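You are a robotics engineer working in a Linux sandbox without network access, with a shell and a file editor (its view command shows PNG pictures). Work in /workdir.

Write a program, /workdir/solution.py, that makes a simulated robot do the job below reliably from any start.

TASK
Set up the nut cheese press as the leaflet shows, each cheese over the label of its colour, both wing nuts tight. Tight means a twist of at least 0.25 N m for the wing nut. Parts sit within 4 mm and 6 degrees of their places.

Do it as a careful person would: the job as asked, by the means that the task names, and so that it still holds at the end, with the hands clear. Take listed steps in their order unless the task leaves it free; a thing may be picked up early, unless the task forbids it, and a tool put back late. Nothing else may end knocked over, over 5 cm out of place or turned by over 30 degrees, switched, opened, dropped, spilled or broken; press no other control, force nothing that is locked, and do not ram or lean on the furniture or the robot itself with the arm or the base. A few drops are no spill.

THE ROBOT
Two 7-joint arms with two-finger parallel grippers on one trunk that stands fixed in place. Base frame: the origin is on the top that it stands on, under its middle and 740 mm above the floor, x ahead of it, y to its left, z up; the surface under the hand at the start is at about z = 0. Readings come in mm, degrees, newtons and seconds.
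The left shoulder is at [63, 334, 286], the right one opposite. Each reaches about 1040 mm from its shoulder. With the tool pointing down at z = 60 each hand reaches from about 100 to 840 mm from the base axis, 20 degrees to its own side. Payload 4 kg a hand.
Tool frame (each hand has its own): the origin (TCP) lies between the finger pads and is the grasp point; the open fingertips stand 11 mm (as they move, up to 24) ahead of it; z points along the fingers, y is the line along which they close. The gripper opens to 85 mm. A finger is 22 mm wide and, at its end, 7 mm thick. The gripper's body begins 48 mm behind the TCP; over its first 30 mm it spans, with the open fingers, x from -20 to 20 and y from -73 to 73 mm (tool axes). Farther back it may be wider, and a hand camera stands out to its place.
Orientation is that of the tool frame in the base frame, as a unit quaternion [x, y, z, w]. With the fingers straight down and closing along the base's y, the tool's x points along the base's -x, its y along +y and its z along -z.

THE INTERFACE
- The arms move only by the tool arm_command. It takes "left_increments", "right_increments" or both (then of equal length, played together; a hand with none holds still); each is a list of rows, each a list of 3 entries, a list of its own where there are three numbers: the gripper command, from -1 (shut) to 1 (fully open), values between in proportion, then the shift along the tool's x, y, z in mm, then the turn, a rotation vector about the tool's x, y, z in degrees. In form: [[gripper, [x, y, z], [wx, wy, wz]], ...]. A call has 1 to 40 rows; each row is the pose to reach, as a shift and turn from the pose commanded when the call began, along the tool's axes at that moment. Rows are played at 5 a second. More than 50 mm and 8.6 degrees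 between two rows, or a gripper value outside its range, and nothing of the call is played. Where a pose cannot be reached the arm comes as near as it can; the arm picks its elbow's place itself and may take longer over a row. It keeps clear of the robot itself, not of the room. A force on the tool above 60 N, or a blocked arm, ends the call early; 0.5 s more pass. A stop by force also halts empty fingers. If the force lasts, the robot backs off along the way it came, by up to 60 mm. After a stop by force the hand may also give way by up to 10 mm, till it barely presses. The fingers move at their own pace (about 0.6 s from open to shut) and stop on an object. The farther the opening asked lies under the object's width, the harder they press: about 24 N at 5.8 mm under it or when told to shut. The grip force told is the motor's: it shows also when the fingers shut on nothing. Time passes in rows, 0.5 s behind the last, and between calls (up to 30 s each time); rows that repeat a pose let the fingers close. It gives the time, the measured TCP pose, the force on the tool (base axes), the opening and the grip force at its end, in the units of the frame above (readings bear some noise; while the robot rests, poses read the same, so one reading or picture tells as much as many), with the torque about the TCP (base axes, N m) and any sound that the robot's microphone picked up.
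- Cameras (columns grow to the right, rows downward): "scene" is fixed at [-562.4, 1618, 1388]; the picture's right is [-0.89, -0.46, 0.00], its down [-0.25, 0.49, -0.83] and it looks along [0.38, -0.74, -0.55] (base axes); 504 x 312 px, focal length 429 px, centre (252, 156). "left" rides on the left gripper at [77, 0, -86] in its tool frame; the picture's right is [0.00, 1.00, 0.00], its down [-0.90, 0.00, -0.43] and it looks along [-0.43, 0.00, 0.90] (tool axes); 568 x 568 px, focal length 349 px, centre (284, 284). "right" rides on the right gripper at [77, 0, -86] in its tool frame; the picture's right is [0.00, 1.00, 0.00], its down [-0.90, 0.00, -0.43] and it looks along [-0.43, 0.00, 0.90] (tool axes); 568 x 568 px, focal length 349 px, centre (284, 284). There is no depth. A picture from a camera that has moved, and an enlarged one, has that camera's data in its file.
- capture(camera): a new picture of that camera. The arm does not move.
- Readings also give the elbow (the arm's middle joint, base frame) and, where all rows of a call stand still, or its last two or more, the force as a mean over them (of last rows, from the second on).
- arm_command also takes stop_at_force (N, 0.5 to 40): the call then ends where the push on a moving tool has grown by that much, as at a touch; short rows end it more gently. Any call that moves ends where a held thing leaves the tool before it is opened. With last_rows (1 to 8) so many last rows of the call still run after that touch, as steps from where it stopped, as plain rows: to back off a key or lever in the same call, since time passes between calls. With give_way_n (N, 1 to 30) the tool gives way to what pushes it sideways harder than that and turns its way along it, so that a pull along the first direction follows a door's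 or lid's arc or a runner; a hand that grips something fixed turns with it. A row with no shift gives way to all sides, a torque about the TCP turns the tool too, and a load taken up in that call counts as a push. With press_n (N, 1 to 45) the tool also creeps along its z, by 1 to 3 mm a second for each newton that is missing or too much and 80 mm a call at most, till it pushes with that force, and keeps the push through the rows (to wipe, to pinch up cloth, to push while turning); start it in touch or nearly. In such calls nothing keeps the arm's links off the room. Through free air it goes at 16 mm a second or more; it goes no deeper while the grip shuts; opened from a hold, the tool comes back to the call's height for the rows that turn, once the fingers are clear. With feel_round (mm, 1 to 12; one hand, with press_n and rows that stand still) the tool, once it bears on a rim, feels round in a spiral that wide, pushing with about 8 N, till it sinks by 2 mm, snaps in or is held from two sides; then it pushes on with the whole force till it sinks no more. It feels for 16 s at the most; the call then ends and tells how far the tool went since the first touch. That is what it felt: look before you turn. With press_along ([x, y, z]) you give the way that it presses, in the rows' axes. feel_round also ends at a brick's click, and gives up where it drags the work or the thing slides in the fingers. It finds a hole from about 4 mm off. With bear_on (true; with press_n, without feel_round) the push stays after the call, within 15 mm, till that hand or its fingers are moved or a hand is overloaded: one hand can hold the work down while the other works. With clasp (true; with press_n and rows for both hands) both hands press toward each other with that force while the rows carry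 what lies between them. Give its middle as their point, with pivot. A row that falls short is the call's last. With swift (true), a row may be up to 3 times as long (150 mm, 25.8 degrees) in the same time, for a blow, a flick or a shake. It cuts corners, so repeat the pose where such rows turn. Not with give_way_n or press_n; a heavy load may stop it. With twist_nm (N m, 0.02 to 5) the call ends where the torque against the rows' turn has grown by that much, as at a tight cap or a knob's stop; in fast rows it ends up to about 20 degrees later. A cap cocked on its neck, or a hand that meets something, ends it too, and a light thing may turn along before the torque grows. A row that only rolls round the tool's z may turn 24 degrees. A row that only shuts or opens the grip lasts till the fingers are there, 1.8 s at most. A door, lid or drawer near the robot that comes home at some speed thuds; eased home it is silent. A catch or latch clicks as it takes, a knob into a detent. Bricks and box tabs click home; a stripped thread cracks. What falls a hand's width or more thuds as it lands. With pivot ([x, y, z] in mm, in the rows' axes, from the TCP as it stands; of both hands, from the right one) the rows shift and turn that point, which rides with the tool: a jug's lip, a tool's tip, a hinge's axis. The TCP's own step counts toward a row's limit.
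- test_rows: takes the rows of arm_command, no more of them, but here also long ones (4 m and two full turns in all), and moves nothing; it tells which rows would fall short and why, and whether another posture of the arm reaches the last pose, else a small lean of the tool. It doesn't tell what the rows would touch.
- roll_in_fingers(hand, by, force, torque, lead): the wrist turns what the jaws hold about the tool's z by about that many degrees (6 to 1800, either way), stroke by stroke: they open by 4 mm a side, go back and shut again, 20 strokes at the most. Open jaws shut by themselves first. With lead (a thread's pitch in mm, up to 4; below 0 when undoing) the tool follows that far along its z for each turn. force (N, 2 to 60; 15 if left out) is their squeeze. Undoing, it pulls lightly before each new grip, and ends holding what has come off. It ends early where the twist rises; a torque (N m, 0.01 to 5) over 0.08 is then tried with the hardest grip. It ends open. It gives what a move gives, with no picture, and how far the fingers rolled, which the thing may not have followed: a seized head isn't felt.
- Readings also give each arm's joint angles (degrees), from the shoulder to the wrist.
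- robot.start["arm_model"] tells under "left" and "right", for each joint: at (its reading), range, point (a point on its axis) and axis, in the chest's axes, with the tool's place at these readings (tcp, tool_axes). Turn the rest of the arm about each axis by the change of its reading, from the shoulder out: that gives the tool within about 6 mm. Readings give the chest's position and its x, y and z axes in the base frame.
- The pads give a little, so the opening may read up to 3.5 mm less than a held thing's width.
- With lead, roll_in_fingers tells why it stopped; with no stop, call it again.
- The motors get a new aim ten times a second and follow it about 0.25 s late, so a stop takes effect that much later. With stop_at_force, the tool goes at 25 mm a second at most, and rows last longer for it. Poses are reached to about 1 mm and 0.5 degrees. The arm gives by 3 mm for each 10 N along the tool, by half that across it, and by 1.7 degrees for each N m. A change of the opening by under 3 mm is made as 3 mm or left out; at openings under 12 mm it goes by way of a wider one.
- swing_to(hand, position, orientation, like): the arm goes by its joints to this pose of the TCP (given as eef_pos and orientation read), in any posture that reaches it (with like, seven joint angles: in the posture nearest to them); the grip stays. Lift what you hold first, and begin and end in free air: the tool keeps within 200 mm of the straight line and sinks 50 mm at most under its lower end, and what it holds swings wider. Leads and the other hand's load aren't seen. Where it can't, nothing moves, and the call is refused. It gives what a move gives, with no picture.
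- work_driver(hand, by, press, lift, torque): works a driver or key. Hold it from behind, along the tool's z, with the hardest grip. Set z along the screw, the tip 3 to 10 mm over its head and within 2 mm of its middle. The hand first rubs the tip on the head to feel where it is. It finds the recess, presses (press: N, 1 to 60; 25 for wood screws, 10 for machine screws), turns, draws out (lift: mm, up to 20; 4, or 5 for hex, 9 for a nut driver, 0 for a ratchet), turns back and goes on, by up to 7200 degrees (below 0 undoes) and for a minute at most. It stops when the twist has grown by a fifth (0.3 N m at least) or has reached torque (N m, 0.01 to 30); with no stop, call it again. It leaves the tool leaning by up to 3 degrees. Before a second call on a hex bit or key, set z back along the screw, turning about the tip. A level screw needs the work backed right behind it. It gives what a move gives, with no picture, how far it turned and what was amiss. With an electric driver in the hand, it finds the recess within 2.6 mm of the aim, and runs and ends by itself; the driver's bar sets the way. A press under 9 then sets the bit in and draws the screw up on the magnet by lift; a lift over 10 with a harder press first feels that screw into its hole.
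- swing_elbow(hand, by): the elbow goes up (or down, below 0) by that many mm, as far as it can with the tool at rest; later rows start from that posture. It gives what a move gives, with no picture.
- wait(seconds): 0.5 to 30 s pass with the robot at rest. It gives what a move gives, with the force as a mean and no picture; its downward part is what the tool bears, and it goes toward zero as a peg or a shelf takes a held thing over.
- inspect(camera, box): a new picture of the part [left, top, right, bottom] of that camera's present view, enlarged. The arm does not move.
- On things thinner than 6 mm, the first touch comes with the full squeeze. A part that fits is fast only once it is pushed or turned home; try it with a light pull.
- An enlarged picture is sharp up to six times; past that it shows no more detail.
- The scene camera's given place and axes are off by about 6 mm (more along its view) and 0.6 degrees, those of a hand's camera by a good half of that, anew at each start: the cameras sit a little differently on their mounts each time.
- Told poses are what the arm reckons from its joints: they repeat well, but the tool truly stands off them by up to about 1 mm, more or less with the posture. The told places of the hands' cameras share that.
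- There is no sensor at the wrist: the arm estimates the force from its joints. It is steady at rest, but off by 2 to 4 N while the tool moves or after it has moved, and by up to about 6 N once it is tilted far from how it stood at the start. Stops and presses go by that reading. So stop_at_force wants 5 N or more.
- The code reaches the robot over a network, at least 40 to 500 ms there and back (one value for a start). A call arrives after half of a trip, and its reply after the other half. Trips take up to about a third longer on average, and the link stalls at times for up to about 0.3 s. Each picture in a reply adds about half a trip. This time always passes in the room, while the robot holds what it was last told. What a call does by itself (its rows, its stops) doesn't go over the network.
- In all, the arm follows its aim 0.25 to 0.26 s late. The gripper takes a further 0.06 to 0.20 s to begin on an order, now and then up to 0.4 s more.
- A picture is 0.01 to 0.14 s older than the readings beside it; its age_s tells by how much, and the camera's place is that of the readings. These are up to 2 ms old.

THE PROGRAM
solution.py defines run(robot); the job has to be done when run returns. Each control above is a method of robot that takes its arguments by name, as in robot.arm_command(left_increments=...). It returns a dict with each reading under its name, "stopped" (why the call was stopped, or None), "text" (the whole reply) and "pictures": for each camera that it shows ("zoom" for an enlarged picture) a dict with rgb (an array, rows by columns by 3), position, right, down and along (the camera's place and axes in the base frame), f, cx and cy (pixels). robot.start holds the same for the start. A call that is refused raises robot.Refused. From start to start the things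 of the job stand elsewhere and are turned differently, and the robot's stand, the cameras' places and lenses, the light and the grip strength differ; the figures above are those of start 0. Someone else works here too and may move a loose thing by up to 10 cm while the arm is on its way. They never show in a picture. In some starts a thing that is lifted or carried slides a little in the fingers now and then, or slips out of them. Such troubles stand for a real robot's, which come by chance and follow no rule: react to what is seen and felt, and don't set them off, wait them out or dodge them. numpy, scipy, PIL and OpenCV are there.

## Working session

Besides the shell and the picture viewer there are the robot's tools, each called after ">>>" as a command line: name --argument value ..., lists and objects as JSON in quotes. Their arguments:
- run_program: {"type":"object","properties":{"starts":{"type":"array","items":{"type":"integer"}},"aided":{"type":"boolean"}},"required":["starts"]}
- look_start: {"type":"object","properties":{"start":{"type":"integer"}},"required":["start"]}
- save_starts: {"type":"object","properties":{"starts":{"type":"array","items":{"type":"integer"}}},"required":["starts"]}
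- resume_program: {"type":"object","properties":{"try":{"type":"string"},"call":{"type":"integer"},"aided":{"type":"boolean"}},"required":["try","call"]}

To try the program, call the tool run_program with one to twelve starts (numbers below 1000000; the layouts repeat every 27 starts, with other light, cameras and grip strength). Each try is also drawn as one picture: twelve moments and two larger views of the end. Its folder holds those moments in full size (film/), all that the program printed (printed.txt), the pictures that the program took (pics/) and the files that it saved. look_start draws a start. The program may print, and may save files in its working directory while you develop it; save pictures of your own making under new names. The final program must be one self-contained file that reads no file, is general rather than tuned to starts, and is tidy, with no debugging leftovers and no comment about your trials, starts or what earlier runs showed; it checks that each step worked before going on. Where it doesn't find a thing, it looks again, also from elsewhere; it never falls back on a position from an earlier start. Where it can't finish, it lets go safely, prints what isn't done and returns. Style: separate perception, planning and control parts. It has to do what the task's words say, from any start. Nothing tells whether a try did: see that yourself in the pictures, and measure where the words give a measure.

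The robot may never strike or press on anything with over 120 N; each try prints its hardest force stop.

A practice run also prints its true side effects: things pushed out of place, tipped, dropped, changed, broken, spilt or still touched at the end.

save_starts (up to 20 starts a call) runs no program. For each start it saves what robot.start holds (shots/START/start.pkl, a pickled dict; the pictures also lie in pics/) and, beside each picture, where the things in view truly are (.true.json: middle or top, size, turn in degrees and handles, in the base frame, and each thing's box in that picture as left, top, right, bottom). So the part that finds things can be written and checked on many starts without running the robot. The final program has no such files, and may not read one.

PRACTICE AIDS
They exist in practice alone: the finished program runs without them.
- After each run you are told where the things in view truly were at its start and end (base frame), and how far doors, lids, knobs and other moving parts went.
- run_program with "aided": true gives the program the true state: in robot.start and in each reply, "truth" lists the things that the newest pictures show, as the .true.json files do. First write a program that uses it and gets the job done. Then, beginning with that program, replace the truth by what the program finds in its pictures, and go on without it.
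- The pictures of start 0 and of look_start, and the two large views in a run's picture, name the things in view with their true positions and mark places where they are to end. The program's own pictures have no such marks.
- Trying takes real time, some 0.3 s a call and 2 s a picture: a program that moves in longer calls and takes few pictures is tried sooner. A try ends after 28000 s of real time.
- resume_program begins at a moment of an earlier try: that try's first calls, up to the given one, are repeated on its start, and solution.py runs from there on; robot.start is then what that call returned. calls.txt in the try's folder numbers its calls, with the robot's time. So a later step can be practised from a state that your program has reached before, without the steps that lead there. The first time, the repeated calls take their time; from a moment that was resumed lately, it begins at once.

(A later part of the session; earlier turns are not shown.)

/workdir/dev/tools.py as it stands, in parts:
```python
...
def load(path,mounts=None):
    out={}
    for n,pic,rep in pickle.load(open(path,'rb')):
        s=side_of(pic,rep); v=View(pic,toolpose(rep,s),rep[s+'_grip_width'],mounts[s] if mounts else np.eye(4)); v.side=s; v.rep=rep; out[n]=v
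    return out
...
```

```bash
cd /workdir; sed -n 261,500p dev/src/7_job.py; tail -32 runs/014_start47/log.txt | cut -c1-250
```

```text
            return (part.pose - self.release_pose(arm, part, seat))[2, 3] <= tolerance

        def depth():
            return seat.entry - (part.pose - seat.pose)[2, 3]

        for retry in range(2):
            goal = self.release_pose(arm, part, seat)
            self.sink(arm, shifted(goal, -2 * np.allclose(goal, seat.pose) * UP), 5 if seat.entry > 20 else 3)
            if not is_down() and not retry:
                self.look_at_load(arm)
            if is_down() or depth() < 3:
                break
        if not is_down() and attempt and part.shape is not CHEESE:
            arm.feel_in(10)
        return is_down() or depth() > 12

    def thread_bar(self, arm, seat, attempt):
        """Work the bar down the rods, keeping it level; tell whether it is far enough down to be let go.

        If an end stays on top of its rod, the next attempt is aimed a little to one side, turning about the other.
        """
        bar, goal, reach = arm.load, shifted(seat.pose, (seat.entry - 10) * UP), 3
        for _ in range(4):
            if self.sink(arm, goal, 4) > 4:
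                arm.feel_in(8, reach)
            self.look_at_load(arm)
            low, high = sorted(apply(bar.pose, grid(RODS, [0], [0])), key=lambda end: end[2])
            log('ends', low[2], high[2])  #DEV
            if not BAR_SEAT + 4 < high[2] < ROD_TOP - 5:
                break
            arm.play(arm.line(nudged(arm.aim, 0, righting(bar.pose), apply(inverse(arm.hold), BAR.middle))))
            goal, reach = shifted(bar.pose, (BAR_SEAT - 2 - bar.pose[2, 3]) * UP), 1.5
        if low[2] < ROD_TOP - 5 <= high[2]:
            turn = 0.45 * (attempt + 1) * (-1) ** attempt
            self.scene.move(self.slab, nudged(self.slab.pose, 0, turn * UP, apply(inverse(self.slab.pose), low)))
        return high[2] < ROD_TOP - 12

    def start_nut(self, arm, seat, attempt):
        """Set the nut on its rod and give it half a turn; tell whether the thread has taken."""
        self.sink(arm, shifted(seat.pose, -2 * UP), 3)
        if attempt > 1:
            arm.feel_in(8)
        turns = [nudged(arm.aim, 0, -turn * UP, inverse(arm.hold)[:3, 3]) for turn in np.linspace(7.5, 180, 24)]
        arm.play(turns, press_n=5, twist_nm=TWIST)
        return arm.tug()

    def put(self, arm, seat):
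        """Put the load on its seat and let go.  One that does not show plainly in the fingers gets one attempt."""
        part = arm.load
        engage = {BAR: self.thread_bar, NUT: self.start_nut}.get(part.shape, self.insert)
        for attempt in range(4):
            self.carry(arm, seat)
            self.align(arm, seat)
            if engage(arm, seat, attempt):
                return arm.let_go()
            if part.fit < GOOD_FIT:
                break
        raise Mishap(f'the {part.name} does not go on')

    def set_aside(self, arm, spots=None):
        """Stand the load on one of the spots, or on a free place nearby."""
        part, terrain = arm.load, self.scene.terrain(arm.load)
        for lift, spot in itertools.product((0, 4, 10), spots or free_spots(terrain, part)):
            tool = plan_release(terrain, arm.side, part.shape, arm.grip, shifted(spot, lift * UP), arm.hold, arm.yaw)
            if tool is not None:
                self.travel(arm, shifted(tool, CLEARANCE * UP))
                arm.lower(CLEARANCE + 3)
                return arm.let_go()
        raise Mishap(f'I find no place for the {part.name}')

    def back_off(self, arm):
        """After a mishap: get the hand free and empty."""
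        if arm.holding and arm.load not in self.scene.press:
            with contextlib.suppress(Mishap):
                return self.set_aside(arm)
            if arm.holding:
                arm.lower(arm.load.pose[2, 3])
        if arm.load:
            arm.let_go(30)
        else:
            arm.play(arm.line(shifted(arm.aim, 30 * UP), 15))

    def shift_aside(self, part):
        """Move a part to a free place; tell whether the fingers have room for that."""
        arm = self.arm_for(part)
        try:
            for part.pose, grip, spots in makeshifts(self.scene, arm.side, part):
                if self.take(arm, part, grip, spots):
                    self.look_at_load(arm)
                    self.set_aside(arm, spots)
                    return True
            return False
        except Mishap as mishap:
            self.recover(mishap)
            self.relocate(part)
            return True

    def make_room(self, part, seat):
        """Deal with a part that cannot be taken as it has to be held: if it would be but for its loose
        neighbours, move one of those, and else the part itself."""
        arm, neighbours = self.arm_for(part), self.scene.neighbours(part)
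        hemmed_in = not tipped(part) and plan_grasp(self.scene.terrain(part, *neighbours), arm.side, part, GRIPS[part.shape],
                                                    [self.release_pose(arm, part, seat)], arm.yaw) is not None
        if not any(map(self.shift_aside, [*neighbours, part] if hemmed_in else [part, *neighbours])):
            raise Mishap(f'the fingers have no room at the {part.name}')

    def attempt(self, part, seat):
        """One go at getting the part on its seat; tell whether it sits there."""
        arm = self.arm_for(part)
        if tipped(part) or not self.take(arm, part, GRIPS[part.shape], [self.release_pose(arm, part, seat)]):
            self.make_room(part, seat)
            return False
        self.put(arm, seat)
        return part.shape is NUT or self.scene.sits(part, seat.pose, [arm.look()])

    def install(self, part, seat):
        """Get the part on its seat, whatever befalls it on the way."""
        log('=====', part.name)  #DEV
        for attempt in range(10):
            try:
                if (attempt and self.relocate(part, part.shape is not NUT and seat)) or self.attempt(part, seat):
                    part.pose = part.pose if part.shape is NUT else seat.pose
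                    return self.scene.press.append(part)
            except Mishap as mishap:
                self.recover(mishap)
        raise GiveUp(f'the {part.name} will not go into its place')

    def recover(self, mishap):
        print('Trying again:', mishap)
        log('MISHAP', mishap)  #DEV
        for arm in (self.left, self.right):
            if arm.load or arm.pose[2, 3] < 200:
                self.back_off(arm)
        if isinstance(mishap, PressMoved):
            self.relocate(self.slab)

    def install_each(self, shape, seats):
        """Fill the seats, each with the nearest loose part of the shape.  Returns the parts."""
        for seat in seats:
            loose = [thing for thing in self.scene.all(shape) if thing not in self.scene.press]
            self.install(min(loose, key=lambda thing: np.linalg.norm(thing.middle - seat.pose[:3, 3])), seat)
        return self.scene.press[-len(seats):]

    # ---- the wing nuts

    @staticmethod
    def regrip(arm, nut, turn_back=0, shift=(0, 0, 0)):
        """Open the fingers wider than the wings, turn back, and take hold of the nut again."""
        arm.load = None
        arm.play([arm.aim] + arm.roll(-turn_back, 15, shift), GRIPS[NUT].release)
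        arm.raise_elbow()
        if not arm.close_on(nut, GRIPS[NUT]):
            raise Mishap('the fingers missed the wing nut')

    def screw(self, nut, strokes):
        """Turn a nut down by so many half turns at the most; tell whether it has come tight.

        A hand that is off the rod's axis is dragged across by twice that much in a half turn, which shows
        how to centre it for the next.  A rise of the twist counts only if a slow turn in a fresh grip meets it too.
        """
        arm, drag, tight = self.right, np.zeros(3), False
        nut.pose = levelled(nut.pose)
        if not self.take(arm, nut, GRIPS[NUT], [nut.pose]):
            raise Mishap('the wing nut is out of reach')
        for _ in range(strokes):
            if wrist_turn(arm.aim, arm.side) < 150:
                self.regrip(arm, nut, 180, drag * (0.4, 0.4, 0))
            start, near_seat = arm.pose, nut.pose[2, 3] < NUT_START - 5
            by = min(180, wrist_turn(arm.aim, arm.side) - 90)
            log('nut', nut.pose[:3, 3], bearing(nut.pose[:3, 0]), drag)  #DEV
            resisted = arm.play(arm.roll(by, 7.5 if near_seat else 15, sink=PITCH * by / 360), twist_nm=TWIST)
            drag = (arm.pose - start)[:3, 3] * (by > 150 and not resisted)
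            if resisted:
                self.regrip(arm, nut)
                tight = 'torque' in (arm.play(arm.roll(15, 1.5), twist_nm=PROOF_TWIST) or '')
                if tight:
                    break
        arm.let_go()
        if tight and nut.pose[2, 3] > NUT_START - 3:
            raise Mishap('the wing nut sticks before it is down')
        return tight

    def tighten(self, nuts):
        """Turn the nuts down by turns, so that the bar stays level, till both are tight."""
        for strokes, nut in itertools.product((10, 8, 8, 8, 8), nuts):
            try:
                if nut not in self.tight and self.screw(nut, strokes):
                    self.tight.append(nut)
            except Mishap as mishap:
                self.recover(mishap)
        if len(self.tight) < len(nuts):
            raise GiveUp('a wing nut does not come tight')

    # ---- the leaflet's steps

    def assemble(self):
        self.survey()
        slab, cheeses = self.slab, matched(self.scene.all(CHEESE), self.labels)
        pan, = self.install_each(PAN, [Seat(slab, (0, 0, 19), 4.2)])
        plates = self.install_each(PLATE, [Seat(pan, (x, 0, 4.3), 3.3) for x in SLOTS])
        moulds = self.install_each(MOULD, [Seat(plate, (0, 0, 8), 6) for plate in plates])
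        for cheese, mould in zip(cheeses, moulds):
            self.install(cheese, Seat(mould, (0, 0, 6), 42))
        self.install_each(PLUNGER, [Seat(mould, (0, 0, 30), 18) for mould in moulds])
        self.sight_rods(self.right)
        self.install_each(BAR, [Seat(slab, (0, 0, BAR_SEAT), ROD_TOP - BAR_SEAT)])
        self.install_each(SPRING, [Seat(slab, (x, 0, 117), ROD_TOP - 117) for x in RODS])
        nuts = self.install_each(NUT, [Seat(slab, (x, 0, NUT_START), ROD_TOP - NUT_START) for x in RODS])
        self.tighten(nuts[::-1])

    def stand_clear(self):
        """Empty both hands, and then take them away from the work."""
        for arm in (self.left, self.right):
            if arm.load:
                self.back_off(arm)
        for arm in (self.left, self.right):
            with contextlib.suppress(Mishap, arm.robot.Refused):
                self.park(arm)

    def undone(self):
        loose = [thing.name for thing in self.scene.besides(*self.scene.press)] if self.labels is not None else ['all']
        return f'parts not in place: {", ".join(loose) or "none"}; wing nuts not tight: {2 - len(self.tight)}'


def run(robot):
    job = Job(robot)
    try:
        job.assemble()
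    except (GiveUp, Mishap, robot.Refused) as reason:
        print(f'Not done, as {reason} ({job.undone()})')
    else:
        print('The press is set up, with both wing nuts tight.')
    job.stand_clear()
#33    r t=107.7 n=6 [ 459.9 -136.    26.6   43.8   25.1  -25.9] e [0.49 0.69 0.24] [ 0.2  0.  -0.1] w 31.50 0.10 F [-0.2  2.   0.5] Tz 0.09 sw 10 q7 -12 stop_at_force
#34    r t=108.8 n=1 [ 458.7 -136.9   27.1   43.8   25.1  -25.9] e [-0.71 -0.21  0.74] [ 0.2  0.  -0.1] w 15.70 9.50 F [0.4 1.1 1.4] Tz 0.16 sw 10 q7 -12 
#35 held spring 0.62 [-0.24  2.39  0.9 ] [ 0.31 -0.92 -1.26] | err [ -31.7 -127.3   -7.7] tilt 0
#36    r t=118.9 n=19 [475.4 -56.3  52.3  90.7 -38.5  -0.9] e [0.04 0.17 0.82] [ 0.1  0.2 -0.1] w 15.70 9.40 F [-1.4  0.9 -0.7] Tz 0.09 sw -18 q7 24 
#37 elbow -11.84
#38    r t=122.3 n=5 [475.8 -55.6  34.5  90.8 -38.5  -1.1] e [0.44 0.87 3.02] [0.1 0.1 0. ] w 15.70 9.50 F [-0.1 -0.4  1.6] Tz 0.05 sw -12 q7 26 stop_at_force stopped in row 5 (right hand): the force on the tool changed by as much as was asked; the c
#39    r t=124.1 n=4 [475.9 -56.6  89.5  90.7 -38.4  -1. ] e [ 0.54 -0.13  0.  ] [ 0.2  0.2 -0.1] w 26.20 0.10 F [ 0.7 -0.5 -1.9] Tz -0.39 sw -12 q7 28 
#40    r t=126.8 n=9 [474.6 -95.  154.9  90.    0.1  -0.2] e [ 0.08  0.78 -0.03] [ 0.1 -0.2  0. ] w 84.70 0.00 F [ 0.4  0.2 -1.5] Tz -0.07 sw -19 q7 43 
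#41 elbow -14.94
#43    r t=132.6 n=16 [496.6 -57.9 154.1 210.   -0.1  -0.1] e [ 0.43  0.38 -0.83] [-0.1 -0.1  0. ] w 84.70 0.20 F [-2.1  0.  -1. ] Tz -0.06 sw -41 q7 146 
#44 elbow -6.66
#45    peak 0.4074299 475.77 -65.78
#45 fallen spring [475.77 -65.78  15.2 ] 0.76 [475.51 -65.11  14.18] 0.53 True flat 0.74 [475.42 -65.15  13.2 ]
#45    peak 0.38453802 499.52 1.72
#45 sought spring 0.74 [475.42 -65.15  13.2 ] 0.00 | err [-24.6 -67.1  -1.8] tilt 0
#45 DRILL state spring [475.42 -65.15  13.2 ] 0.00 | err [-24.6 -67.1  -1.8] tilt 0
#45 ===== DRILL wing nut
#45 grasp wing nut 3.24 [ 418.5  -410.84   31.12  270.4    -0.     -0.  ]
#46    r t=139.9 n=12 [ 437.2 -320.9  154.8  254.9   -0.    -0. ] e [18.7  89.94 63.68] [  0.   -0.  -15.5] w 33.90 0.00 F [-0.4 -0.5  0.4] Tz 0.10 sw -112 q7 175 
#47 elbow -112.41
#48 elbow -112.41
#49 elbow -112.41
#50 elbow -112.41
#51 follow wing nut 0.64 [ 419.17 -410.8     4.  ] [0.68 0.04 0.  ]  86.09
#52    r t=146.2 n=3 [ 435.7 -322.7  151.3  254.8   -0.    -0. ] e [16.23 88.6  94.08] [  0.   -0.  -11.3] w 33.90 0.20 F [-1.1 -0.8 -0.7] Tz 0.17 sw -112 q7 175 
#54    l t=148.9 n=7 [419.3 381.  230.4 250.   -0.1  -0.1] e [-0.7  1.   0.4] [-0.1 -0.1  0. ] w 85.00 0.00 F [ 0.3 -0.1 -2. ] Tz 0.14 sw -7 q7 -53 
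#55    r t=150.1 n=5 [ 434.1 -321.   188.4  254.9   -0.4   -0.3] e [ 14.1  59.  -41.6] [-0.4 -0.3  0.1] w 33.90 0.00 F [-0.7  0.8 -0.7] Tz -0.09 sw -111 q7 175 
#56 elbow -110.79
#57 elbow -110.79
#58 elbow -110.79
#59 elbow -110.79
#59 real 366 s
```

```bash
cd /workdir; cat > /tmp/a1.py <<'E'
import pickle,sys
s,c=pickle.load(open('runs/014_start47/calls.pkl','rb'))
for i in range(40,60):
    if i-1>=len(c): break
    n,kw,r=c[i-1]
    print(i,n,{k:(v if 'incr' not in k else len(v)) for k,v in kw.items()})
    if 'refused' in r: print('   REFUSED',r['refused']); print([ (k,v[:3]) for k,v in kw.items() if 'incr' in k]); continue
    print('   ',r.get('right_eef_pos'),r.get('right_joint angles'),r.get('right_elbow'),r.get('stopped'))
    for l in r['text'].split('\n'):
        if l and not l.startswith(('time','left','right','chest','truth')): print('     >',l[:400])
E
python /tmp/a1.py; cat runs/014_start47/printed.txt | tail
```

```text
40 arm_command {'right_increments': 9}
    [474.6, -95.0, 154.9] [10.4, 34.9, -29.9, 93.1, -160.1, -57.1, 43.2] [294.9, -292.9, 633.1] None
41 swing_elbow {'hand': 'right', 'by': 200}
    [474.9, -95.4, 154.6] [14.1, 33.8, -23.8, 93.1, -164.3, -56.3, 46.8] [286.0, -279.0, 637.2] None
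42 capture {'camera': 'right'}
    None None None None
     > taken
43 arm_command {'right_increments': 16}
    [496.6, -57.9, 154.1] [2.4, 48.2, -55.9, 84.4, -138.6, -69.4, 145.9] [369.8, -325.0, 569.9] None
44 swing_elbow {'hand': 'right', 'by': 200}
    [496.3, -57.8, 154.2] [26.7, 36.1, -8.6, 85.5, -173.9, -58.7, 173.0] [283.1, -223.9, 626.0] None
45 capture {'camera': 'right'}
    None None None None
     > taken
46 arm_command {'right_increments': 12}
    [437.2, -320.9, 154.8] [-36.7, 86.9, -121.1, 111.4, -105.6, -117.4, 175.4] [388.0, -593.0, 314.1] None
47 swing_elbow {'hand': 'right', 'by': 200}
    [436.9, -320.4, 154.7] [-36.6, 86.9, -121.0, 111.5, -105.6, -117.3, 175.3] [388.0, -593.0, 314.1] None
48 swing_elbow {'hand': 'right', 'by': 200}
    [436.9, -320.4, 154.7] [-36.6, 86.9, -121.0, 111.5, -105.6, -117.3, 175.3] [388.0, -593.0, 314.1] None
49 swing_elbow {'hand': 'right', 'by': 200}
    [436.9, -320.4, 154.7] [-36.6, 86.9, -121.0, 111.5, -105.6, -117.3, 175.3] [388.0, -593.0, 314.1] None
50 swing_elbow {'hand': 'right', 'by': 200}
    [436.9, -320.4, 154.7] [-36.6, 86.9, -121.0, 111.5, -105.6, -117.3, 175.3] [388.0, -593.0, 314.1] None
51 capture {'camera': 'right'}
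    None None None None
     > taken
52 arm_command {'right_increments': 3}
    [435.7, -322.7, 151.3] [-37.0, 87.2, -120.9, 112.0, -105.4, -117.2, 175.4] [386.2, -594.9, 311.8] None
53 arm_command {'right_increments': 25, 'stop_at_force': 7}
   REFUSED row 1 steps farther than a row can; nothing moved
[('right_increments', [[-0.19999999999999996, [-89.35471424499158, 7.160169528513052, 4.807058966128267], [0.0, -3.531125038440127e-31, 1.1134496629351494e-16]], [-0.19999999999999996, [-89.35471424499158, 7.160169528513052, 9.614117932256505], [0.0, -3.531125038440127e-31, 1.1134496629351494e-16]], [-0.19999999999999996, [-89.35471424499158, 7.160169528513052, 14.421176898384743], [0.0, -3.531125038440127e-31, 1.1134496629351494e-16]]])]
54 arm_command {'left_increments': 7}
    [435.8, -322.6, 151.5] [-37.0, 87.2, -120.9, 111.9, -105.4, -117.2, 175.4] [386.2, -594.9, 311.8] None
55 arm_command {'right_increments': 5}
    [434.1, -321.0, 188.4] [-36.7, 82.3, -122.6, 109.2, -109.5, -117.8, 175.4] [384.9, -590.9, 348.0] None
56 swing_elbow {'hand': 'right', 'by': 200}
    [434.2, -321.0, 188.2] [-36.7, 82.3, -122.6, 109.2, -109.5, -117.8, 175.4] [384.9, -590.9, 348.0] None
57 swing_elbow {'hand': 'right', 'by': 200}
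    [434.2, -321.0, 188.2] [-36.7, 82.3, -122.6, 109.2, -109.5, -117.8, 175.4] [384.9, -590.9, 348.0] None
58 swing_elbow {'hand': 'right', 'by': 200}
    [434.2, -321.0, 188.2] [-36.7, 82.3, -122.6, 109.2, -109.5, -117.8, 175.4] [384.9, -590.9, 348.0] None
59 swing_elbow {'hand': 'right', 'by': 200}
    [434.2, -321.0, 188.2] [-36.7, 82.3, -122.6, 109.2, -109.5, -117.8, 175.4] [384.9, -590.9, 348.0] None
Not done, as row 1 steps farther than a row can; nothing moved (parts not in place: drip pan, drain plate, drain plate, drain plate, mould, mould, mould, bar, plunger, plunger, plunger, cheese, cheese, cheese, spring, spring, wing nut, wing nut; wing nuts not tight: 2)
```

```bash
cd /workdir; cat > /tmp/a2.py <<'E'
import pickle,sys,glob
import numpy as np
for d in sorted(glob.glob('runs/014_start*')+glob.glob('runs/013_start*')):
    s,c=pickle.load(open(d+'/calls.pkl','rb'))
    out=[]
    for side in ('left','right'):
        q=np.array([r[side+'_joint angles'] for n,kw,r in c if r.get(side+'_joint angles') is not None])
        out.append('%s q6 %.0f..%.0f q5 %.0f..%.0f q7 %.0f..%.0f q2 %.0f..%.0f'%(side[0],q[:,5].min(),q[:,5].max(),q[:,4].min(),q[:,4].max(),q[:,6].min(),q[:,6].max(),q[:,1].min(),q[:,1].max()))
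    print(d[5:],' | '.join(out))
s,c=pickle.load(open('runs/014_start47/calls.pkl','rb'))
print(s['right_joint angles'])
for i in range(18,41):
    n,kw,r=c[i-1]
    print(i,n,r.get('right_eef_pos'),r.get('right_joint angles'),r.get('right_elbow'))
E
python /tmp/a2.py; grep -n "^#2[0-9]\|^#3[0-3]" runs/014_start47/log.txt | cut -c1-200
```

```text
013_start27 l q6 13..90 q5 -33..15 q7 -125..141 q2 9..45 | r q6 17..84 q5 -44..40 q7 -139..153 q2 10..53
013_start28 l q6 14..90 q5 -22..30 q7 -142..151 q2 9..45 | r q6 16..84 q5 -44..45 q7 -142..134 q2 5..47
013_start29 l q6 15..90 q5 -31..18 q7 -142..137 q2 9..46 | r q6 16..82 q5 -46..39 q7 -136..94 q2 10..47
013_start30 l q6 17..90 q5 -40..14 q7 -131..142 q2 9..44 | r q6 16..75 q5 -43..43 q7 -146..157 q2 8..46
013_start31 l q6 16..90 q5 -39..19 q7 -139..137 q2 9..44 | r q6 16..77 q5 -40..44 q7 -138..136 q2 9..47
013_start32 l q6 13..90 q5 -24..17 q7 -136..138 q2 9..45 | r q6 16..81 q5 -39..39 q7 -142..118 q2 10..46
013_start33 l q6 17..90 q5 -39..12 q7 -123..143 q2 9..45 | r q6 16..79 q5 -46..48 q7 -137..106 q2 2..57
013_start34 l q6 14..92 q5 -24..19 q7 -129..141 q2 9..44 | r q6 17..76 q5 -39..38 q7 -137..133 q2 9..45
013_start35 l q6 15..90 q5 -43..20 q7 -127..135 q2 9..44 | r q6 16..81 q5 -42..39 q7 -140..143 q2 8..46
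013_start36 l q6 13..90 q5 -25..15 q7 -129..140 q2 9..44 | r q6 17..82 q5 -40..39 q7 -138..130 q2 2..49
013_start37 l q6 16..90 q5 -34..16 q7 -139..140 q2 9..46 | r q6 17..76 q5 -43..39 q7 -137..100 q2 10..52
013_start38 l q6 15..90 q5 -43..13 q7 -125..143 q2 9..45 | r q6 16..80 q5 -43..42 q7 -145..143 q2 10..48
014_start39 l q6 39..90 q5 -16..14 q7 -60..142 q2 9..36 | r q6 10..83 q5 -88..12 q7 -134..100 q2 9..60
014_start40 l q6 38..90 q5 -9..19 q7 -70..136 q2 9..37 | r q6 22..109 q5 -34..94 q7 -147..132 q2 10..85
014_start41 l q6 40..91 q5 -21..11 q7 -62..144 q2 9..36 | r q6 24..76 q5 -70..76 q7 -145..101 q2 10..70
014_start42 l q6 30..91 q5 -31..52 q7 -145..147 q2 9..65 | r q6 25..102 q5 -65..56 q7 -136..99 q2 10..100
014_start43 l q6 38..90 q5 -8..21 q7 -77..135 q2 4..38 | r q6 23..100 q5 -51..37 q7 -148..144 q2 10..77
014_start44 l q6 40..90 q5 -19..13 q7 -57..143 q2 9..36 | r q6 23..84 q5 -25..64 q7 -143..105 q2 10..77
014_start45 l q6 8..90 q5 -29..26 q7 -66..172 q2 9..72 | r q6 24..90 q5 -28..37 q7 -144..86 q2 10..71
014_start46 l q6 40..91 q5 -20..11 q7 -63..144 q2 10..36 | r q6 22..96 q5 -45..56 q7 -134..140 q2 10..64
014_start47 l q6 38..90 q5 -9..20 q7 -70..136 q2 9..37 | r q6 -118..72 q5 -174..6 q7 -140..175 q2 10..87
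014_start48 l q6 21..102 q5 -19..76 q7 -136..140 q2 9..69 | r q6 16..97 q5 -67..20 q7 -139..148 q2 10..79
014_start49 l q6 40..91 q5 -21..57 q7 -127..145 q2 9..56 | r q6 8..86 q5 -33..72 q7 -152..90 q2 10..57
014_start50 l q6 38..91 q5 -32..36 q7 -74..149 q2 10..56 | r q6 22..85 q5 -54..32 q7 -137..150 q2 7..64
[-4.2, 26.6, 34.1, 86.4, -15.4, 71.7, -139.6]
18 capture None None None
19 arm_command [418.3, -269.0, 94.8] [7.8, 26.4, -2.2, 119.0, 1.8, 34.9, 18.4] [246.1, -310.2, 663.1]
20 capture None None None
21 arm_command [418.2, -270.2, 61.0] [7.7, 30.9, -2.1, 120.8, 2.4, 28.6, 18.6] [274.0, -306.0, 646.9]
22 arm_command [418.5, -270.2, 34.8] [8.0, 34.6, -1.8, 121.8, 2.6, 23.9, 18.4] [297.0, -301.9, 632.0]
23 arm_command [418.5, -270.2, 34.9] [8.0, 34.6, -1.8, 121.8, 2.6, 23.9, 18.4] [297.0, -301.9, 632.0]
24 arm_command [456.1, -153.2, 60.9] [-8.9, 37.3, -21.4, 125.7, -69.2, 12.3, -21.9] [309.2, -374.8, 622.0]
25 arm_command [456.2, -153.6, 116.6] [-0.2, 26.9, -9.1, 123.9, -55.7, 24.6, -39.3] [249.0, -336.1, 662.1]
26 arm_command [460.0, -171.5, 165.9] [36.9, 26.0, 21.6, 102.6, -11.5, 53.5, -100.3] [212.8, -223.0, 662.9]
27 capture None None None
28 arm_command [481.6, -134.0, 165.7] [18.6, 29.8, -9.2, 94.9, 5.6, 55.8, 0.4] [259.1, -269.1, 652.0]
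29 capture None None None
30 arm_command [461.1, -138.4, 86.9] [23.5, 31.3, 12.4, 138.6, -133.2, 31.6, -21.3] [263.8, -246.9, 645.1]
31 capture None None None
32 arm_command [459.3, -136.2, 52.0] [24.8, 38.7, 14.8, 139.2, -137.2, 39.1, -15.4] [302.1, -223.9, 613.0]
33 arm_command [459.9, -136.0, 26.6] [25.6, 44.2, 15.9, 139.2, -140.4, 44.2, -12.4] [328.1, -208.0, 586.0]
34 arm_command [458.7, -136.9, 27.1] [25.6, 44.1, 16.0, 139.5, -140.5, 44.5, -12.2] [328.0, -208.1, 587.1]
35 capture None None None
36 arm_command [475.4, -56.3, 52.3] [40.1, 63.6, -18.9, 64.9, -140.9, -89.2, 23.5] [351.0, -91.8, 475.0]
37 swing_elbow [475.7, -55.7, 51.8] [43.4, 62.7, -11.4, 65.0, -146.3, -86.7, 26.9] [335.0, -77.2, 480.2]
38 arm_command [475.8, -55.6, 34.5] [43.4, 64.4, -11.5, 64.8, -145.9, -85.5, 26.1] [339.0, -73.9, 469.0]
39 arm_command [475.9, -56.6, 89.5] [42.8, 59.5, -12.7, 64.6, -146.1, -90.3, 28.1] [329.0, -87.9, 501.0]
40 arm_command [474.6, -95.0, 154.9] [10.4, 34.9, -29.9, 93.1, -160.1, -57.1, 43.2] [294.9, -292.9, 633.1]
101:#20 follow spring 0.71 [ 418.55 -269.99    4.  ] [ 0.49 -0.29  0.  ] | err [ 0.5  0.  -0.8] tilt 0 0.00
102:#21    r t=60.6 n=1 [ 418.2 -270.2   61.   210.4   -0.1    0.2] e [-0.11  0.5  -0.12] [-0.1  0.2  0.2] w 29.70 0.10 F [-1.3 -1.9 -0.1] Tz 0.08 sw -2 q7 19 
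103:#22    r t=62.6 n=6 [ 418.5 -270.2   34.8  210.4   -0.1    0.2] e [-0.16  0.29 -0.28] [-0.1  0.2  0.2] w 29.70 0.10 F [-0.7  0.2  0.9] Tz 0.19 sw -2 q7 18 stop_at_force
104:#23    r t=63.9 n=1 [ 418.5 -270.2   34.9  210.4   -0.1    0.2] e [-0.16  0.29 -0.18] [-0.1  0.2  0.2] w 15.70 8.80 F [-0.6  0.2  1. ] Tz 0.20 sw -2 q7 18 
105:#24    r t=69.5 n=20 [ 456.1 -153.2   60.9   97.5   26.   -10.9] e [-0.28  0.06 -0.14] [-0.  -0.  -0.3] w 15.70 9.30 F [-1.2 -0.4 -1.3] Tz -0.01 sw -14 q7 -22 
106:#25    r t=71.3 n=4 [ 456.2 -153.6  116.6   97.6   26.1  -11. ] e [-0.18 -0.34  0.56] [ 0.  -0.1 -0.2] w 26.20 0.20 F [ 0.1  0.5 -3. ] Tz 0.03 sw -5 q7 -39 
107:#26    r t=73.7 n=7 [ 460.  -171.5  165.9   90.    -0.1   -0.1] e [ 0.81 -0.39  0.53] [-0.1 -0.1  0. ] w 85.00 0.00 F [-0.9 -0.4 -0.4] Tz 0.02 sw 9 q7 -100 
108:#28    r t=78.1 n=16 [ 481.6 -134.   165.7  210.3   -0.1   -0. ] e [ 0.76 -0.39  0.33] [-0.1 -0.   0.3] w 85.00 0.00 F [-0.7  2.3  0.2] Tz 0.03 sw -6 q7 0 
109:#29    peak 0.10742926 471.69 -129.86
110:#29 fallen spring [ 471.69 -129.86   15.2 ] 0.49 [ 468.95 -129.83    2.19] 37.43 False flat 0.30 [ 471.62 -130.68   13.2 ]
111:#29    peak 0.3672581 467.94 -131.11
112:#29 fallen spring [ 467.94 -131.11    9.85] 0.58 [ 469.65 -128.91    7.04] 93.32 True flat 0.55 [ 469.78 -129.15    7.85]
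113:#29    peak 0.1226973 479.19 -122.36
114:#29 fallen spring [ 479.19 -122.36    9.85] 0.33 [ 478.44 -120.87    8.25] 108.73 True flat 0.29 [ 477.2  -122.55    7.85]
115:#29    peak 0.08554572 475.44 -124.86
116:#29 fallen spring [ 475.44 -124.86   25.2 ] 0.47 [ 475.54 -126.1    12.66] 22.39 True flat 0.26 [ 476.11 -128.02   13.2 ]
117:#29    peak 0.25535408 467.94 -136.11
118:#29 fallen spring [ 467.94 -136.11   19.85] 0.39 [ 468.83 -135.64   20.77] 108.26 False flat 0.55 [ 469.69 -129.22    7.85]
119:#29    peak 0.21352087 477.94 -126.11
120:#29 fallen spring [ 477.94 -126.11   19.85] 0.55 [ 470.47 -128.34    7.16] 84.53 True flat 0.34 [ 473.15 -126.09    7.85]
121:#29    peak 0.088740066 494.19 -27.36
122:#29 fallen spring [494.19 -27.36  39.85] 0.31 [494.3  -25.69  42.  ] 106.53 False flat 0.04 [492.96 -25.23   7.85]
123:#29    peak 0.08673437 472.94 -151.11
124:#29 fallen spring [ 472.94 -151.11   39.85] 0.39 [ 473.64 -152.1    43.25] 108.04 False flat 0.15 [ 478.3  -152.74    7.85]
125:#29 sought spring 0.55 [ 469.78 -129.15    7.85] 90.00 | err [ -30.2 -131.1   -7.2] tilt 0
126:#29 DRILL state spring [ 469.78 -129.15    7.85] 90.00 | err [ -30.2 -131.1   -7.2] tilt 0
127:#29 grasp spring 26.44 [ 460.06 -138.08   26.42   42.61   24.37  -26.5 ]
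128:#30    r t=104.1 n=28 [ 461.1 -138.4   86.9   42.4   24.4  -26.5] e [ 1.04 -0.32  0.48] [ 0.1  0.1 -0.2] w 31.50 0.10 F [0.1 1.9 2.1] Tz 0.01 sw 5 q7 -21 
129:#31 follow spring 0.73 [ 479.65 -117.64    7.85] [-0.58  1.89  0.  ] | err [ -30.6 -129.5   -7.2] tilt 0 133.81
130:#32    r t=105.7 n=1 [ 459.3 -136.2   52.    44.    25.2  -25.7] e [0.46 0.08 0.06] [0.2 0.2 0.1] w 31.50 0.00 F [-0.7  2.5 -0.5] Tz 0.03 sw 8 q7 -15 
131:#33    r t=107.7 n=6 [ 459.9 -136.    26.6   43.8   25.1  -25.9] e [0.49 0.69 0.24] [ 0.2  0.  -0.1] w 31.50 0.10 F [-0.2  2.   0.5] Tz 0.09 sw 10 q7 -12 stop_at_force
```

```bash
cd /workdir; cat /tmp/v.py; grep "^#3[6-9]\|^#4[0-3]" runs/014_start40/log.txt | grep -v peak | cut -c1-200; echo; grep "^#5[2-5]" runs/014_start44/log.txt | grep -v peak | cut -c1-200; echo; grep "^#6[2-6]" runs/014_start50/log.txt | grep -v peak | cut -c1-200
```

```text
import sys; sys.path.insert(0,'/workdir/dev')
from tools import *
R=Run(sys.argv[1]); ns=[int(a) for a in sys.argv[2:]]
ims=[]
for n in ns:
    v=R.view(n); im=v.rgb.astype(np.uint8).copy(); cv2.putText(im,str(n),(5,25),0,.8,(255,255,0),2); ims.append(im)
while len(ims)>3 and len(ims)%3: ims.append(0*ims[0])
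im=np.vstack([np.hstack(ims[k:k+3]) for k in range(0,len(ims),3)])
cv2.imwrite('/tmp/m.png',im[...,::-1])
#36 held spring 0.70 [0.98 0.41 3.18] [-14.22  -3.81  -0.03] | err [-1.5  0.2  0. ] tilt 90
#37    l t=105.6 n=7 [420.4 380.4 229.6 250.   -0.   -0. ] e [ 0.4  0.4 -0.4] [ 0. -0.  0.] w 85.10 0.00 F [-0.7  1.1  0.8] Tz 0.05 sw -7 q7 -53 
#38    r t=112.0 n=37 [254.9  26.8  48.3 258.9  -6.6 -37.3] e [  9.93 -64.83   2.34] [-56.6  18.2  71.3] w 12.00 0.10 F [ 2.1 -1.2  0.4] Tz 0.05 sw 16 q7 -47  stopped in row 22 (right hand): the held 
#38 MISHAP stopped in row 22 (right hand): the held thing left the tool; the commanded pose is now the measured one
#39    r t=113.5 n=3 [254.4  26.4  78.2 258.9  -6.7 -37.2] e [-0.5 -0.4 -0.1] [-0.   0.1 -0.1] w 26.00 0.00 F [ 3.6 -1.9 -1.3] Tz 0.14 sw 14 q7 -44 
#40    r t=116.3 n=10 [268.4  52.3 160.3 270.2  -0.1  -0.1] e [-0.43  0.67 -0.01] [-0.1 -0.1  0.2] w 85.10 0.00 F [ 0.5 -1.1 -1.9] Tz 0.04 sw -2 q7 28 
#42    r t=120.6 n=16 [246.7  13.9 160.7 389.9   0.2   0.1] e [-0.48 -0.23  0.39] [ 0.2  0.1 -0.1] w 85.10 0.10 F [ 1.9 -1.  -0.4] Tz 0.08 sw -15 q7 132 
#43 fallen spring [280.08  49.13  15.2 ] 0.38 [282.83  50.2   -1.15] 28.05 False flat 0.30 [279.49  49.01  13.2 ]
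#43 fallen spring [280.08  44.13   9.85] 0.58 [281.11  43.99   7.23] 92.79 True flat 0.55 [281.03  44.09   7.85]
#43 fallen spring [286.33  27.88   9.85] 0.38 [288.4   27.9    4.68] 78.98 True flat 0.31 [287.34  26.69   7.85]
#43 fallen spring [286.33  56.63   9.85] 0.40 [284.81  53.57  11.03] 83.78 True flat 0.17 [285.91  54.1   27.64]
#43 fallen spring [277.58  51.63  25.2 ] 0.34 [278.53  50.52  14.65] 10.06 True flat 0.29 [279.43  49.05  13.2 ]
#43 fallen spring [276.33  40.38  19.85] 0.53 [281.29  44.12   7.35] 109.02 True flat 0.51 [281.3   43.38   7.85]
#43 fallen spring [278.83  54.13  30.85] 0.30 [277.9   52.73  23.65] 68.59 False flat 0.36 [278.06  50.61   7.85]
#43 fallen spring [261.33  44.13  19.85] 0.24 [259.82  43.49  25.66] 96.22 False flat 0.21 [258.63  42.07   7.85]
#43 sought spring 0.55 [281.03  44.09   7.85] 90.00 | err [ 0.   0.1 -0.2] tilt 90
#43 DRILL state spring [281.03  44.09   7.85] 90.00 | err [ 0.   0.1 -0.2] tilt 90
#43 grasp spring inf False
#43 grasp spring inf False
#43 grasp  15.25 [241.43  28.    26.83 180.    -0.    18.  ]
#43 grasp  inf False
#43 grasp  17.65 [237.71  34.43  26.83 240.   -15.59   9.  ]
#43 grasp  18.85 [234.    35.43  26.83 270.   -18.    -0.  ]
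#43 grasp  18.15 [227.4   39.43  26.42 300.   -31.18 -18.  ]
#43 grasp  15.82 [222.57  34.6   26.42 150.   -18.   -31.18]
#43 grasp spring inf False
#43 DRILL no room
#43 ===== DRILL wing nut
#43 grasp wing nut 72.16 [ 417.84 -338.27   31.12  269.69   -0.      0.  ]

#52    r t=154.5 n=10 [ 228.3 -100.3  161.5  300.1   -0.2   -0.3] e [-0.35 -0.52 -0.15] [-0.2 -0.3  0.1] w 85.30 0.00 F [-1.4 -1.6  2. ] Tz 0.19 sw -9 q7 54 
#54    r t=158.6 n=16 [ 266.2 -121.5  161.3  179.8    0.2   -0.1] e [ 0.05 -0.07 -0.35] [ 0.2 -0.1 -0.2] w 85.30 0.10 F [-1.5 -1.6  0.3] Tz 0.14 sw -3 q7 -48 
#55 fallen wing nut [ 279.9  -117.68   12.77] 0.29 [ 281.86 -120.81   -0.1 ] 37.17 False flat 0.19 [ 277.   -116.09   19.9 ]
#55 fallen wing nut [ 264.9  -125.18   12.77] 0.27 [ 265.01 -124.36    4.18] 24.00 True flat 0.21 [ 266.47 -124.65   10.77]
#55 fallen wing nut [ 351.15 -153.93   12.77] 0.20 [ 354.92 -155.2    -3.23] 16.34 False flat 0.21 [ 350.02 -152.7    33.97]
#55 fallen wing nut [ 267.4  -110.18   12.77] 0.25 [ 268.36 -111.17   14.91] 22.70 True flat 0.21 [ 268.3  -112.13   10.77]
#55 fallen wing nut [ 228.65 -195.18   10.63] 0.49 [ 228.69 -196.97    4.2 ] 76.59 False flat 0.33 [ 228.39 -190.64   21.63]
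#55 fallen wing nut [ 234.9  -182.68   10.63] 0.30 [ 235.23 -183.03    8.74] 85.88 False flat 0.30 [ 234.07 -185.62   15.  ]
#55 fallen wing nut [ 218.65 -205.18   10.63] 0.35 [ 218.09 -207.31    2.24] 83.35 False flat 0.25 [ 218.98 -206.42   21.63]
#55 fallen wing nut [ 276.15 -102.68   10.63] 0.23 [ 276.6  -104.25   12.22] 93.56 False flat 0.21 [ 276.01 -102.77   25.2 ]
#55 fallen wing nut [ 229.9  -195.18    9.63] 0.45 [ 229.39 -197.57    5.13] 98.26 False flat 0.28 [ 233.06 -192.     20.63]
#55 fallen wing nut [ 278.65 -123.93    9.63] 0.30 [ 277.48 -121.28   -4.15] 146.47 False flat 0.17 [ 279.45 -124.42   28.15]
#55 fallen wing nut [ 217.4  -201.43    9.63] 0.31 [ 219.83 -198.34    6.57] 104.58 False flat 0.18 [ 221.34 -203.45   20.63]
#55 fallen wing nut [ 263.65 -122.68    9.63] 0.22 [ 262.97 -123.      6.91] 135.35 True flat 0.18 [ 264.31 -124.12    7.63]
#55 fallen wing nut [ 346.15 -137.68   22.77] 0.27 [ 346.29 -137.88   24.44] 17.33 False flat 0.12 [ 346.98 -135.16  166.27]
#55 fallen wing nut [ 351.15 -152.68   42.77] 0.36 [ 349.06 -148.55   48.11] 16.17 False flat 0.22 [ 350.14 -152.61   33.97]
#55 fallen wing nut [ 273.65 -111.43   22.77] 0.25 [ 273.37 -111.63   22.94] 5.07 False flat 0.21 [ 269.95 -112.13   10.77]
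#55 fallen wing nut [ 268.65 -125.18   22.77] 0.23 [ 269.91 -123.1    17.27] 22.73 True flat 0.21 [ 266.72 -124.65   10.77]
#55 fallen wing nut [ 227.4  -188.93   20.63] 0.44 [ 227.74 -190.89   14.18] 74.13 True flat 0.33 [ 227.79 -188.01   21.63]
#55 fallen wing nut [ 241.15 -186.43   31.63] 0.48 [ 231.76 -196.35   10.78] 98.98 False flat 0.26 [ 236.66 -183.44   21.63]
#55 fallen wing nut [ 221.15 -201.43   20.63] 0.44 [ 226.14 -193.94   11.64] 78.11 False flat 0.22 [ 221.26 -197.33   21.63]
#55 fallen wing nut [ 314.9  -112.68   20.63] 0.28 [ 315.28 -113.59   15.99] 103.48 False flat 0.24 [ 312.47 -113.72   27.73]
#55 fallen wing nut [ 231.15 -192.68   19.63] 0.42 [ 232.03 -192.37   12.1 ] 91.03 True flat 0.27 [ 232.93 -192.1    20.37]
#55 fallen wing nut [ 352.4  -133.93   30.63] 0.24 [ 351.89 -133.51   22.53] 142.68 False flat 0.14 [ 355.55 -133.72  161.37]
#55 fallen wing nut [ 264.9  -118.93   19.63] 0.23 [ 265.02 -119.06   19.45] 124.49 False flat 0.18 [ 265.38 -119.96    7.63]
#55 fallen wing nut [ 246.15 -190.18   30.63] 0.35 [ 245.69 -189.58   21.12] 95.82 True flat 0.22 [ 245.94 -188.08   20.37]
#55 sought wing nut 0.44 [ 227.74 -190.89   14.18] 74.13 
#55 DRILL state wing nut [ 227.74 -190.89   14.18] 74.13 
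#55 grasp wing nut inf False
#55 grasp  37.57 [ 217.23 -122.35   29.72  180.    -15.      0.  ]
#55 grasp  18.20 [ 222.63 -120.71   25.41  210.    -13.5    23.38]
#55 grasp  19.40 [ 217.29 -115.37   25.41  240.    -23.38   13.5 ]
#55 grasp  19.70 [ 210.   -113.42   25.41  270.    -27.      0.  ]
#55 grasp  19.30 [ 205.14 -119.58   25.26  120.     -7.79   -4.5 ]
#55 grasp wing nut inf False
#55 DRILL no room

#62    r t=198.0 n=4 [ 255.6 -114.9  102.3  315.9  -31.6  -32. ] e [-0.75 -0.37  0.29] [0.1 0.1 0.1] w 52.30 0.00 F [-0.3 -0.4 -2.5] Tz -0.18 sw 9 q7 29 
#63    r t=201.2 n=10 [ 242.2 -110.7  161.4  330.     0.1    0.1] e [-0.08 -0.28 -0.63] [ 0.1  0.1 -0. ] w 85.20 0.10 F [1.4 0.6 0.2] Tz -0.06 sw -1 q7 101 
#65    r t=205.8 n=16 [ 285.3 -109.9  161.9  210.     0.1    0.1] e [-0.28  0.52 -0.13] [0.1 0.1 0. ] w 85.20 0.10 F [ 1.2 -0.4  0.5] Tz -0.16 sw 5 q7 -5 
#66 fallen wing nut [ 266.43 -154.17   12.77] 0.30 [ 266.02 -155.78    8.62] 7.45 True flat 0.29 [ 265.91 -154.81   10.77]
#66 fallen wing nut [ 247.68 -145.42   12.77] 0.28 [ 251.09 -146.89    8.85] 10.81 True flat 0.24 [ 251.04 -145.69   10.77]
#66 fallen wing nut [ 381.43 -131.67   12.77] 0.18 [ 380.4  -134.44   15.59] 23.12 False flat 0.10 [ 379.07 -132.02  166.27]
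#66 fallen wing nut [ 231.43 -191.67   12.77] 0.34 [ 228.87 -194.96    0.4 ] 16.04 False flat 0.22 [ 227.86 -190.71   23.77]
#66 fallen wing nut [ 227.68 -186.67   10.63] 0.50 [ 229.19 -192.17    5.36] 90.41 False flat 0.35 [ 226.29 -184.14   21.63]
#66 fallen wing nut [ 290.18 -171.67   10.63] 0.35 [ 289.57 -170.69   12.21] 93.28 True flat 0.26 [ 285.79 -170.73   21.63]
#66 fallen wing nut [ 263.93 -170.42   10.63] 0.39 [ 264.44 -169.29   11.46] 107.40 True flat 0.32 [ 266.4  -168.74   20.32]
#66 fallen wing nut [ 221.43 -199.17   10.63] 0.49 [ 224.65 -194.05    0.67] 65.94 False flat 0.20 [ 220.99 -195.62   21.63]
#66 fallen wing nut [ 230.18 -192.92    9.63] 0.50 [ 228.64 -192.7     3.74] 90.33 False flat 0.27 [ 234.02 -191.15   20.63]
#66 fallen wing nut [ 267.68 -156.67    9.63] 0.37 [ 266.28 -158.83    9.2 ] 118.11 True flat 0.35 [ 266.97 -159.32    7.63]
#66 fallen wing nut [ 288.93 -170.42    9.63] 0.35 [ 289.59 -170.59    7.28] 110.54 True flat 0.28 [ 288.21 -171.84   14.98]
#66 fallen wing nut [ 255.18 -165.42    9.63] 0.32 [ 254.2  -165.21   10.49] 110.90 True flat 0.30 [ 254.59 -166.73    7.63]
#66 fallen wing nut [ 371.43 -129.17   22.77] 0.38 [ 371.19 -126.89   22.36] 27.88 False flat 0.17 [ 371.33 -128.41  166.27]
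#66 fallen wing nut [ 257.68 -141.67   33.77] 0.28 [ 254.94 -144.02   21.34] 10.88 False flat 0.22 [ 255.16 -142.7    10.77]
#66 fallen wing nut [ 382.68 -169.17   22.77] 0.50 [ 385.59 -176.36   21.33] 27.49 True flat 0.15 [ 383.03 -170.8    10.77]
#66 fallen wing nut [ 278.93 -155.42   42.77] 0.22 [ 280.26 -155.79   33.82] 11.78 False flat 0.20 [ 276.76 -154.25   10.77]
#66 fallen wing nut [ 226.43 -181.67   20.63] 0.46 [ 227.34 -182.34   20.68] 77.01 True flat 0.37 [ 227.34 -182.65   21.63]
#66 fallen wing nut [ 258.93 -165.42   20.63] 0.33 [ 257.81 -170.15   16.43] 54.11 True flat 0.26 [ 259.54 -164.01    8.63]
#66 fallen wing nut [ 286.43 -169.17   20.63] 0.36 [ 281.91 -169.38   11.69] 77.90 True flat 0.33 [ 285.12 -167.7    20.32]
#66 fallen wing nut [ 241.43 -177.92   31.63] 0.45 [ 240.55 -182.96   29.04] 92.96 True flat 0.30 [ 237.11 -179.57   20.32]
#66 fallen wing nut [ 230.18 -186.67   19.63] 0.50 [ 228.98 -192.46    5.45] 90.43 False flat 0.28 [ 229.33 -185.83   20.37]
#66 fallen wing nut [ 252.68 -161.67   19.63] 0.35 [ 258.5  -157.6    23.77] 123.13 False flat 0.31 [ 250.06 -161.24    7.63]
#66 fallen wing nut [ 291.43 -165.42   19.63] 0.40 [ 289.73 -170.47    7.47] 110.89 True flat 0.28 [ 293.8  -166.08    7.63]
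#66 fallen wing nut [ 271.43 -152.92   19.63] 0.35 [ 270.49 -154.22   25.24] 112.18 False flat 0.24 [ 268.28 -154.97    7.63]
#66 sought wing nut 0.50 [ 385.59 -176.36   21.33] 27.49 
#66 DRILL state wing nut [ 385.59 -176.36   21.33] 27.49 
#66 ===== DRILL mould
#66 grasp mould 16.10 [274.89 184.92  36.28  75.    43.47 -11.65]
```

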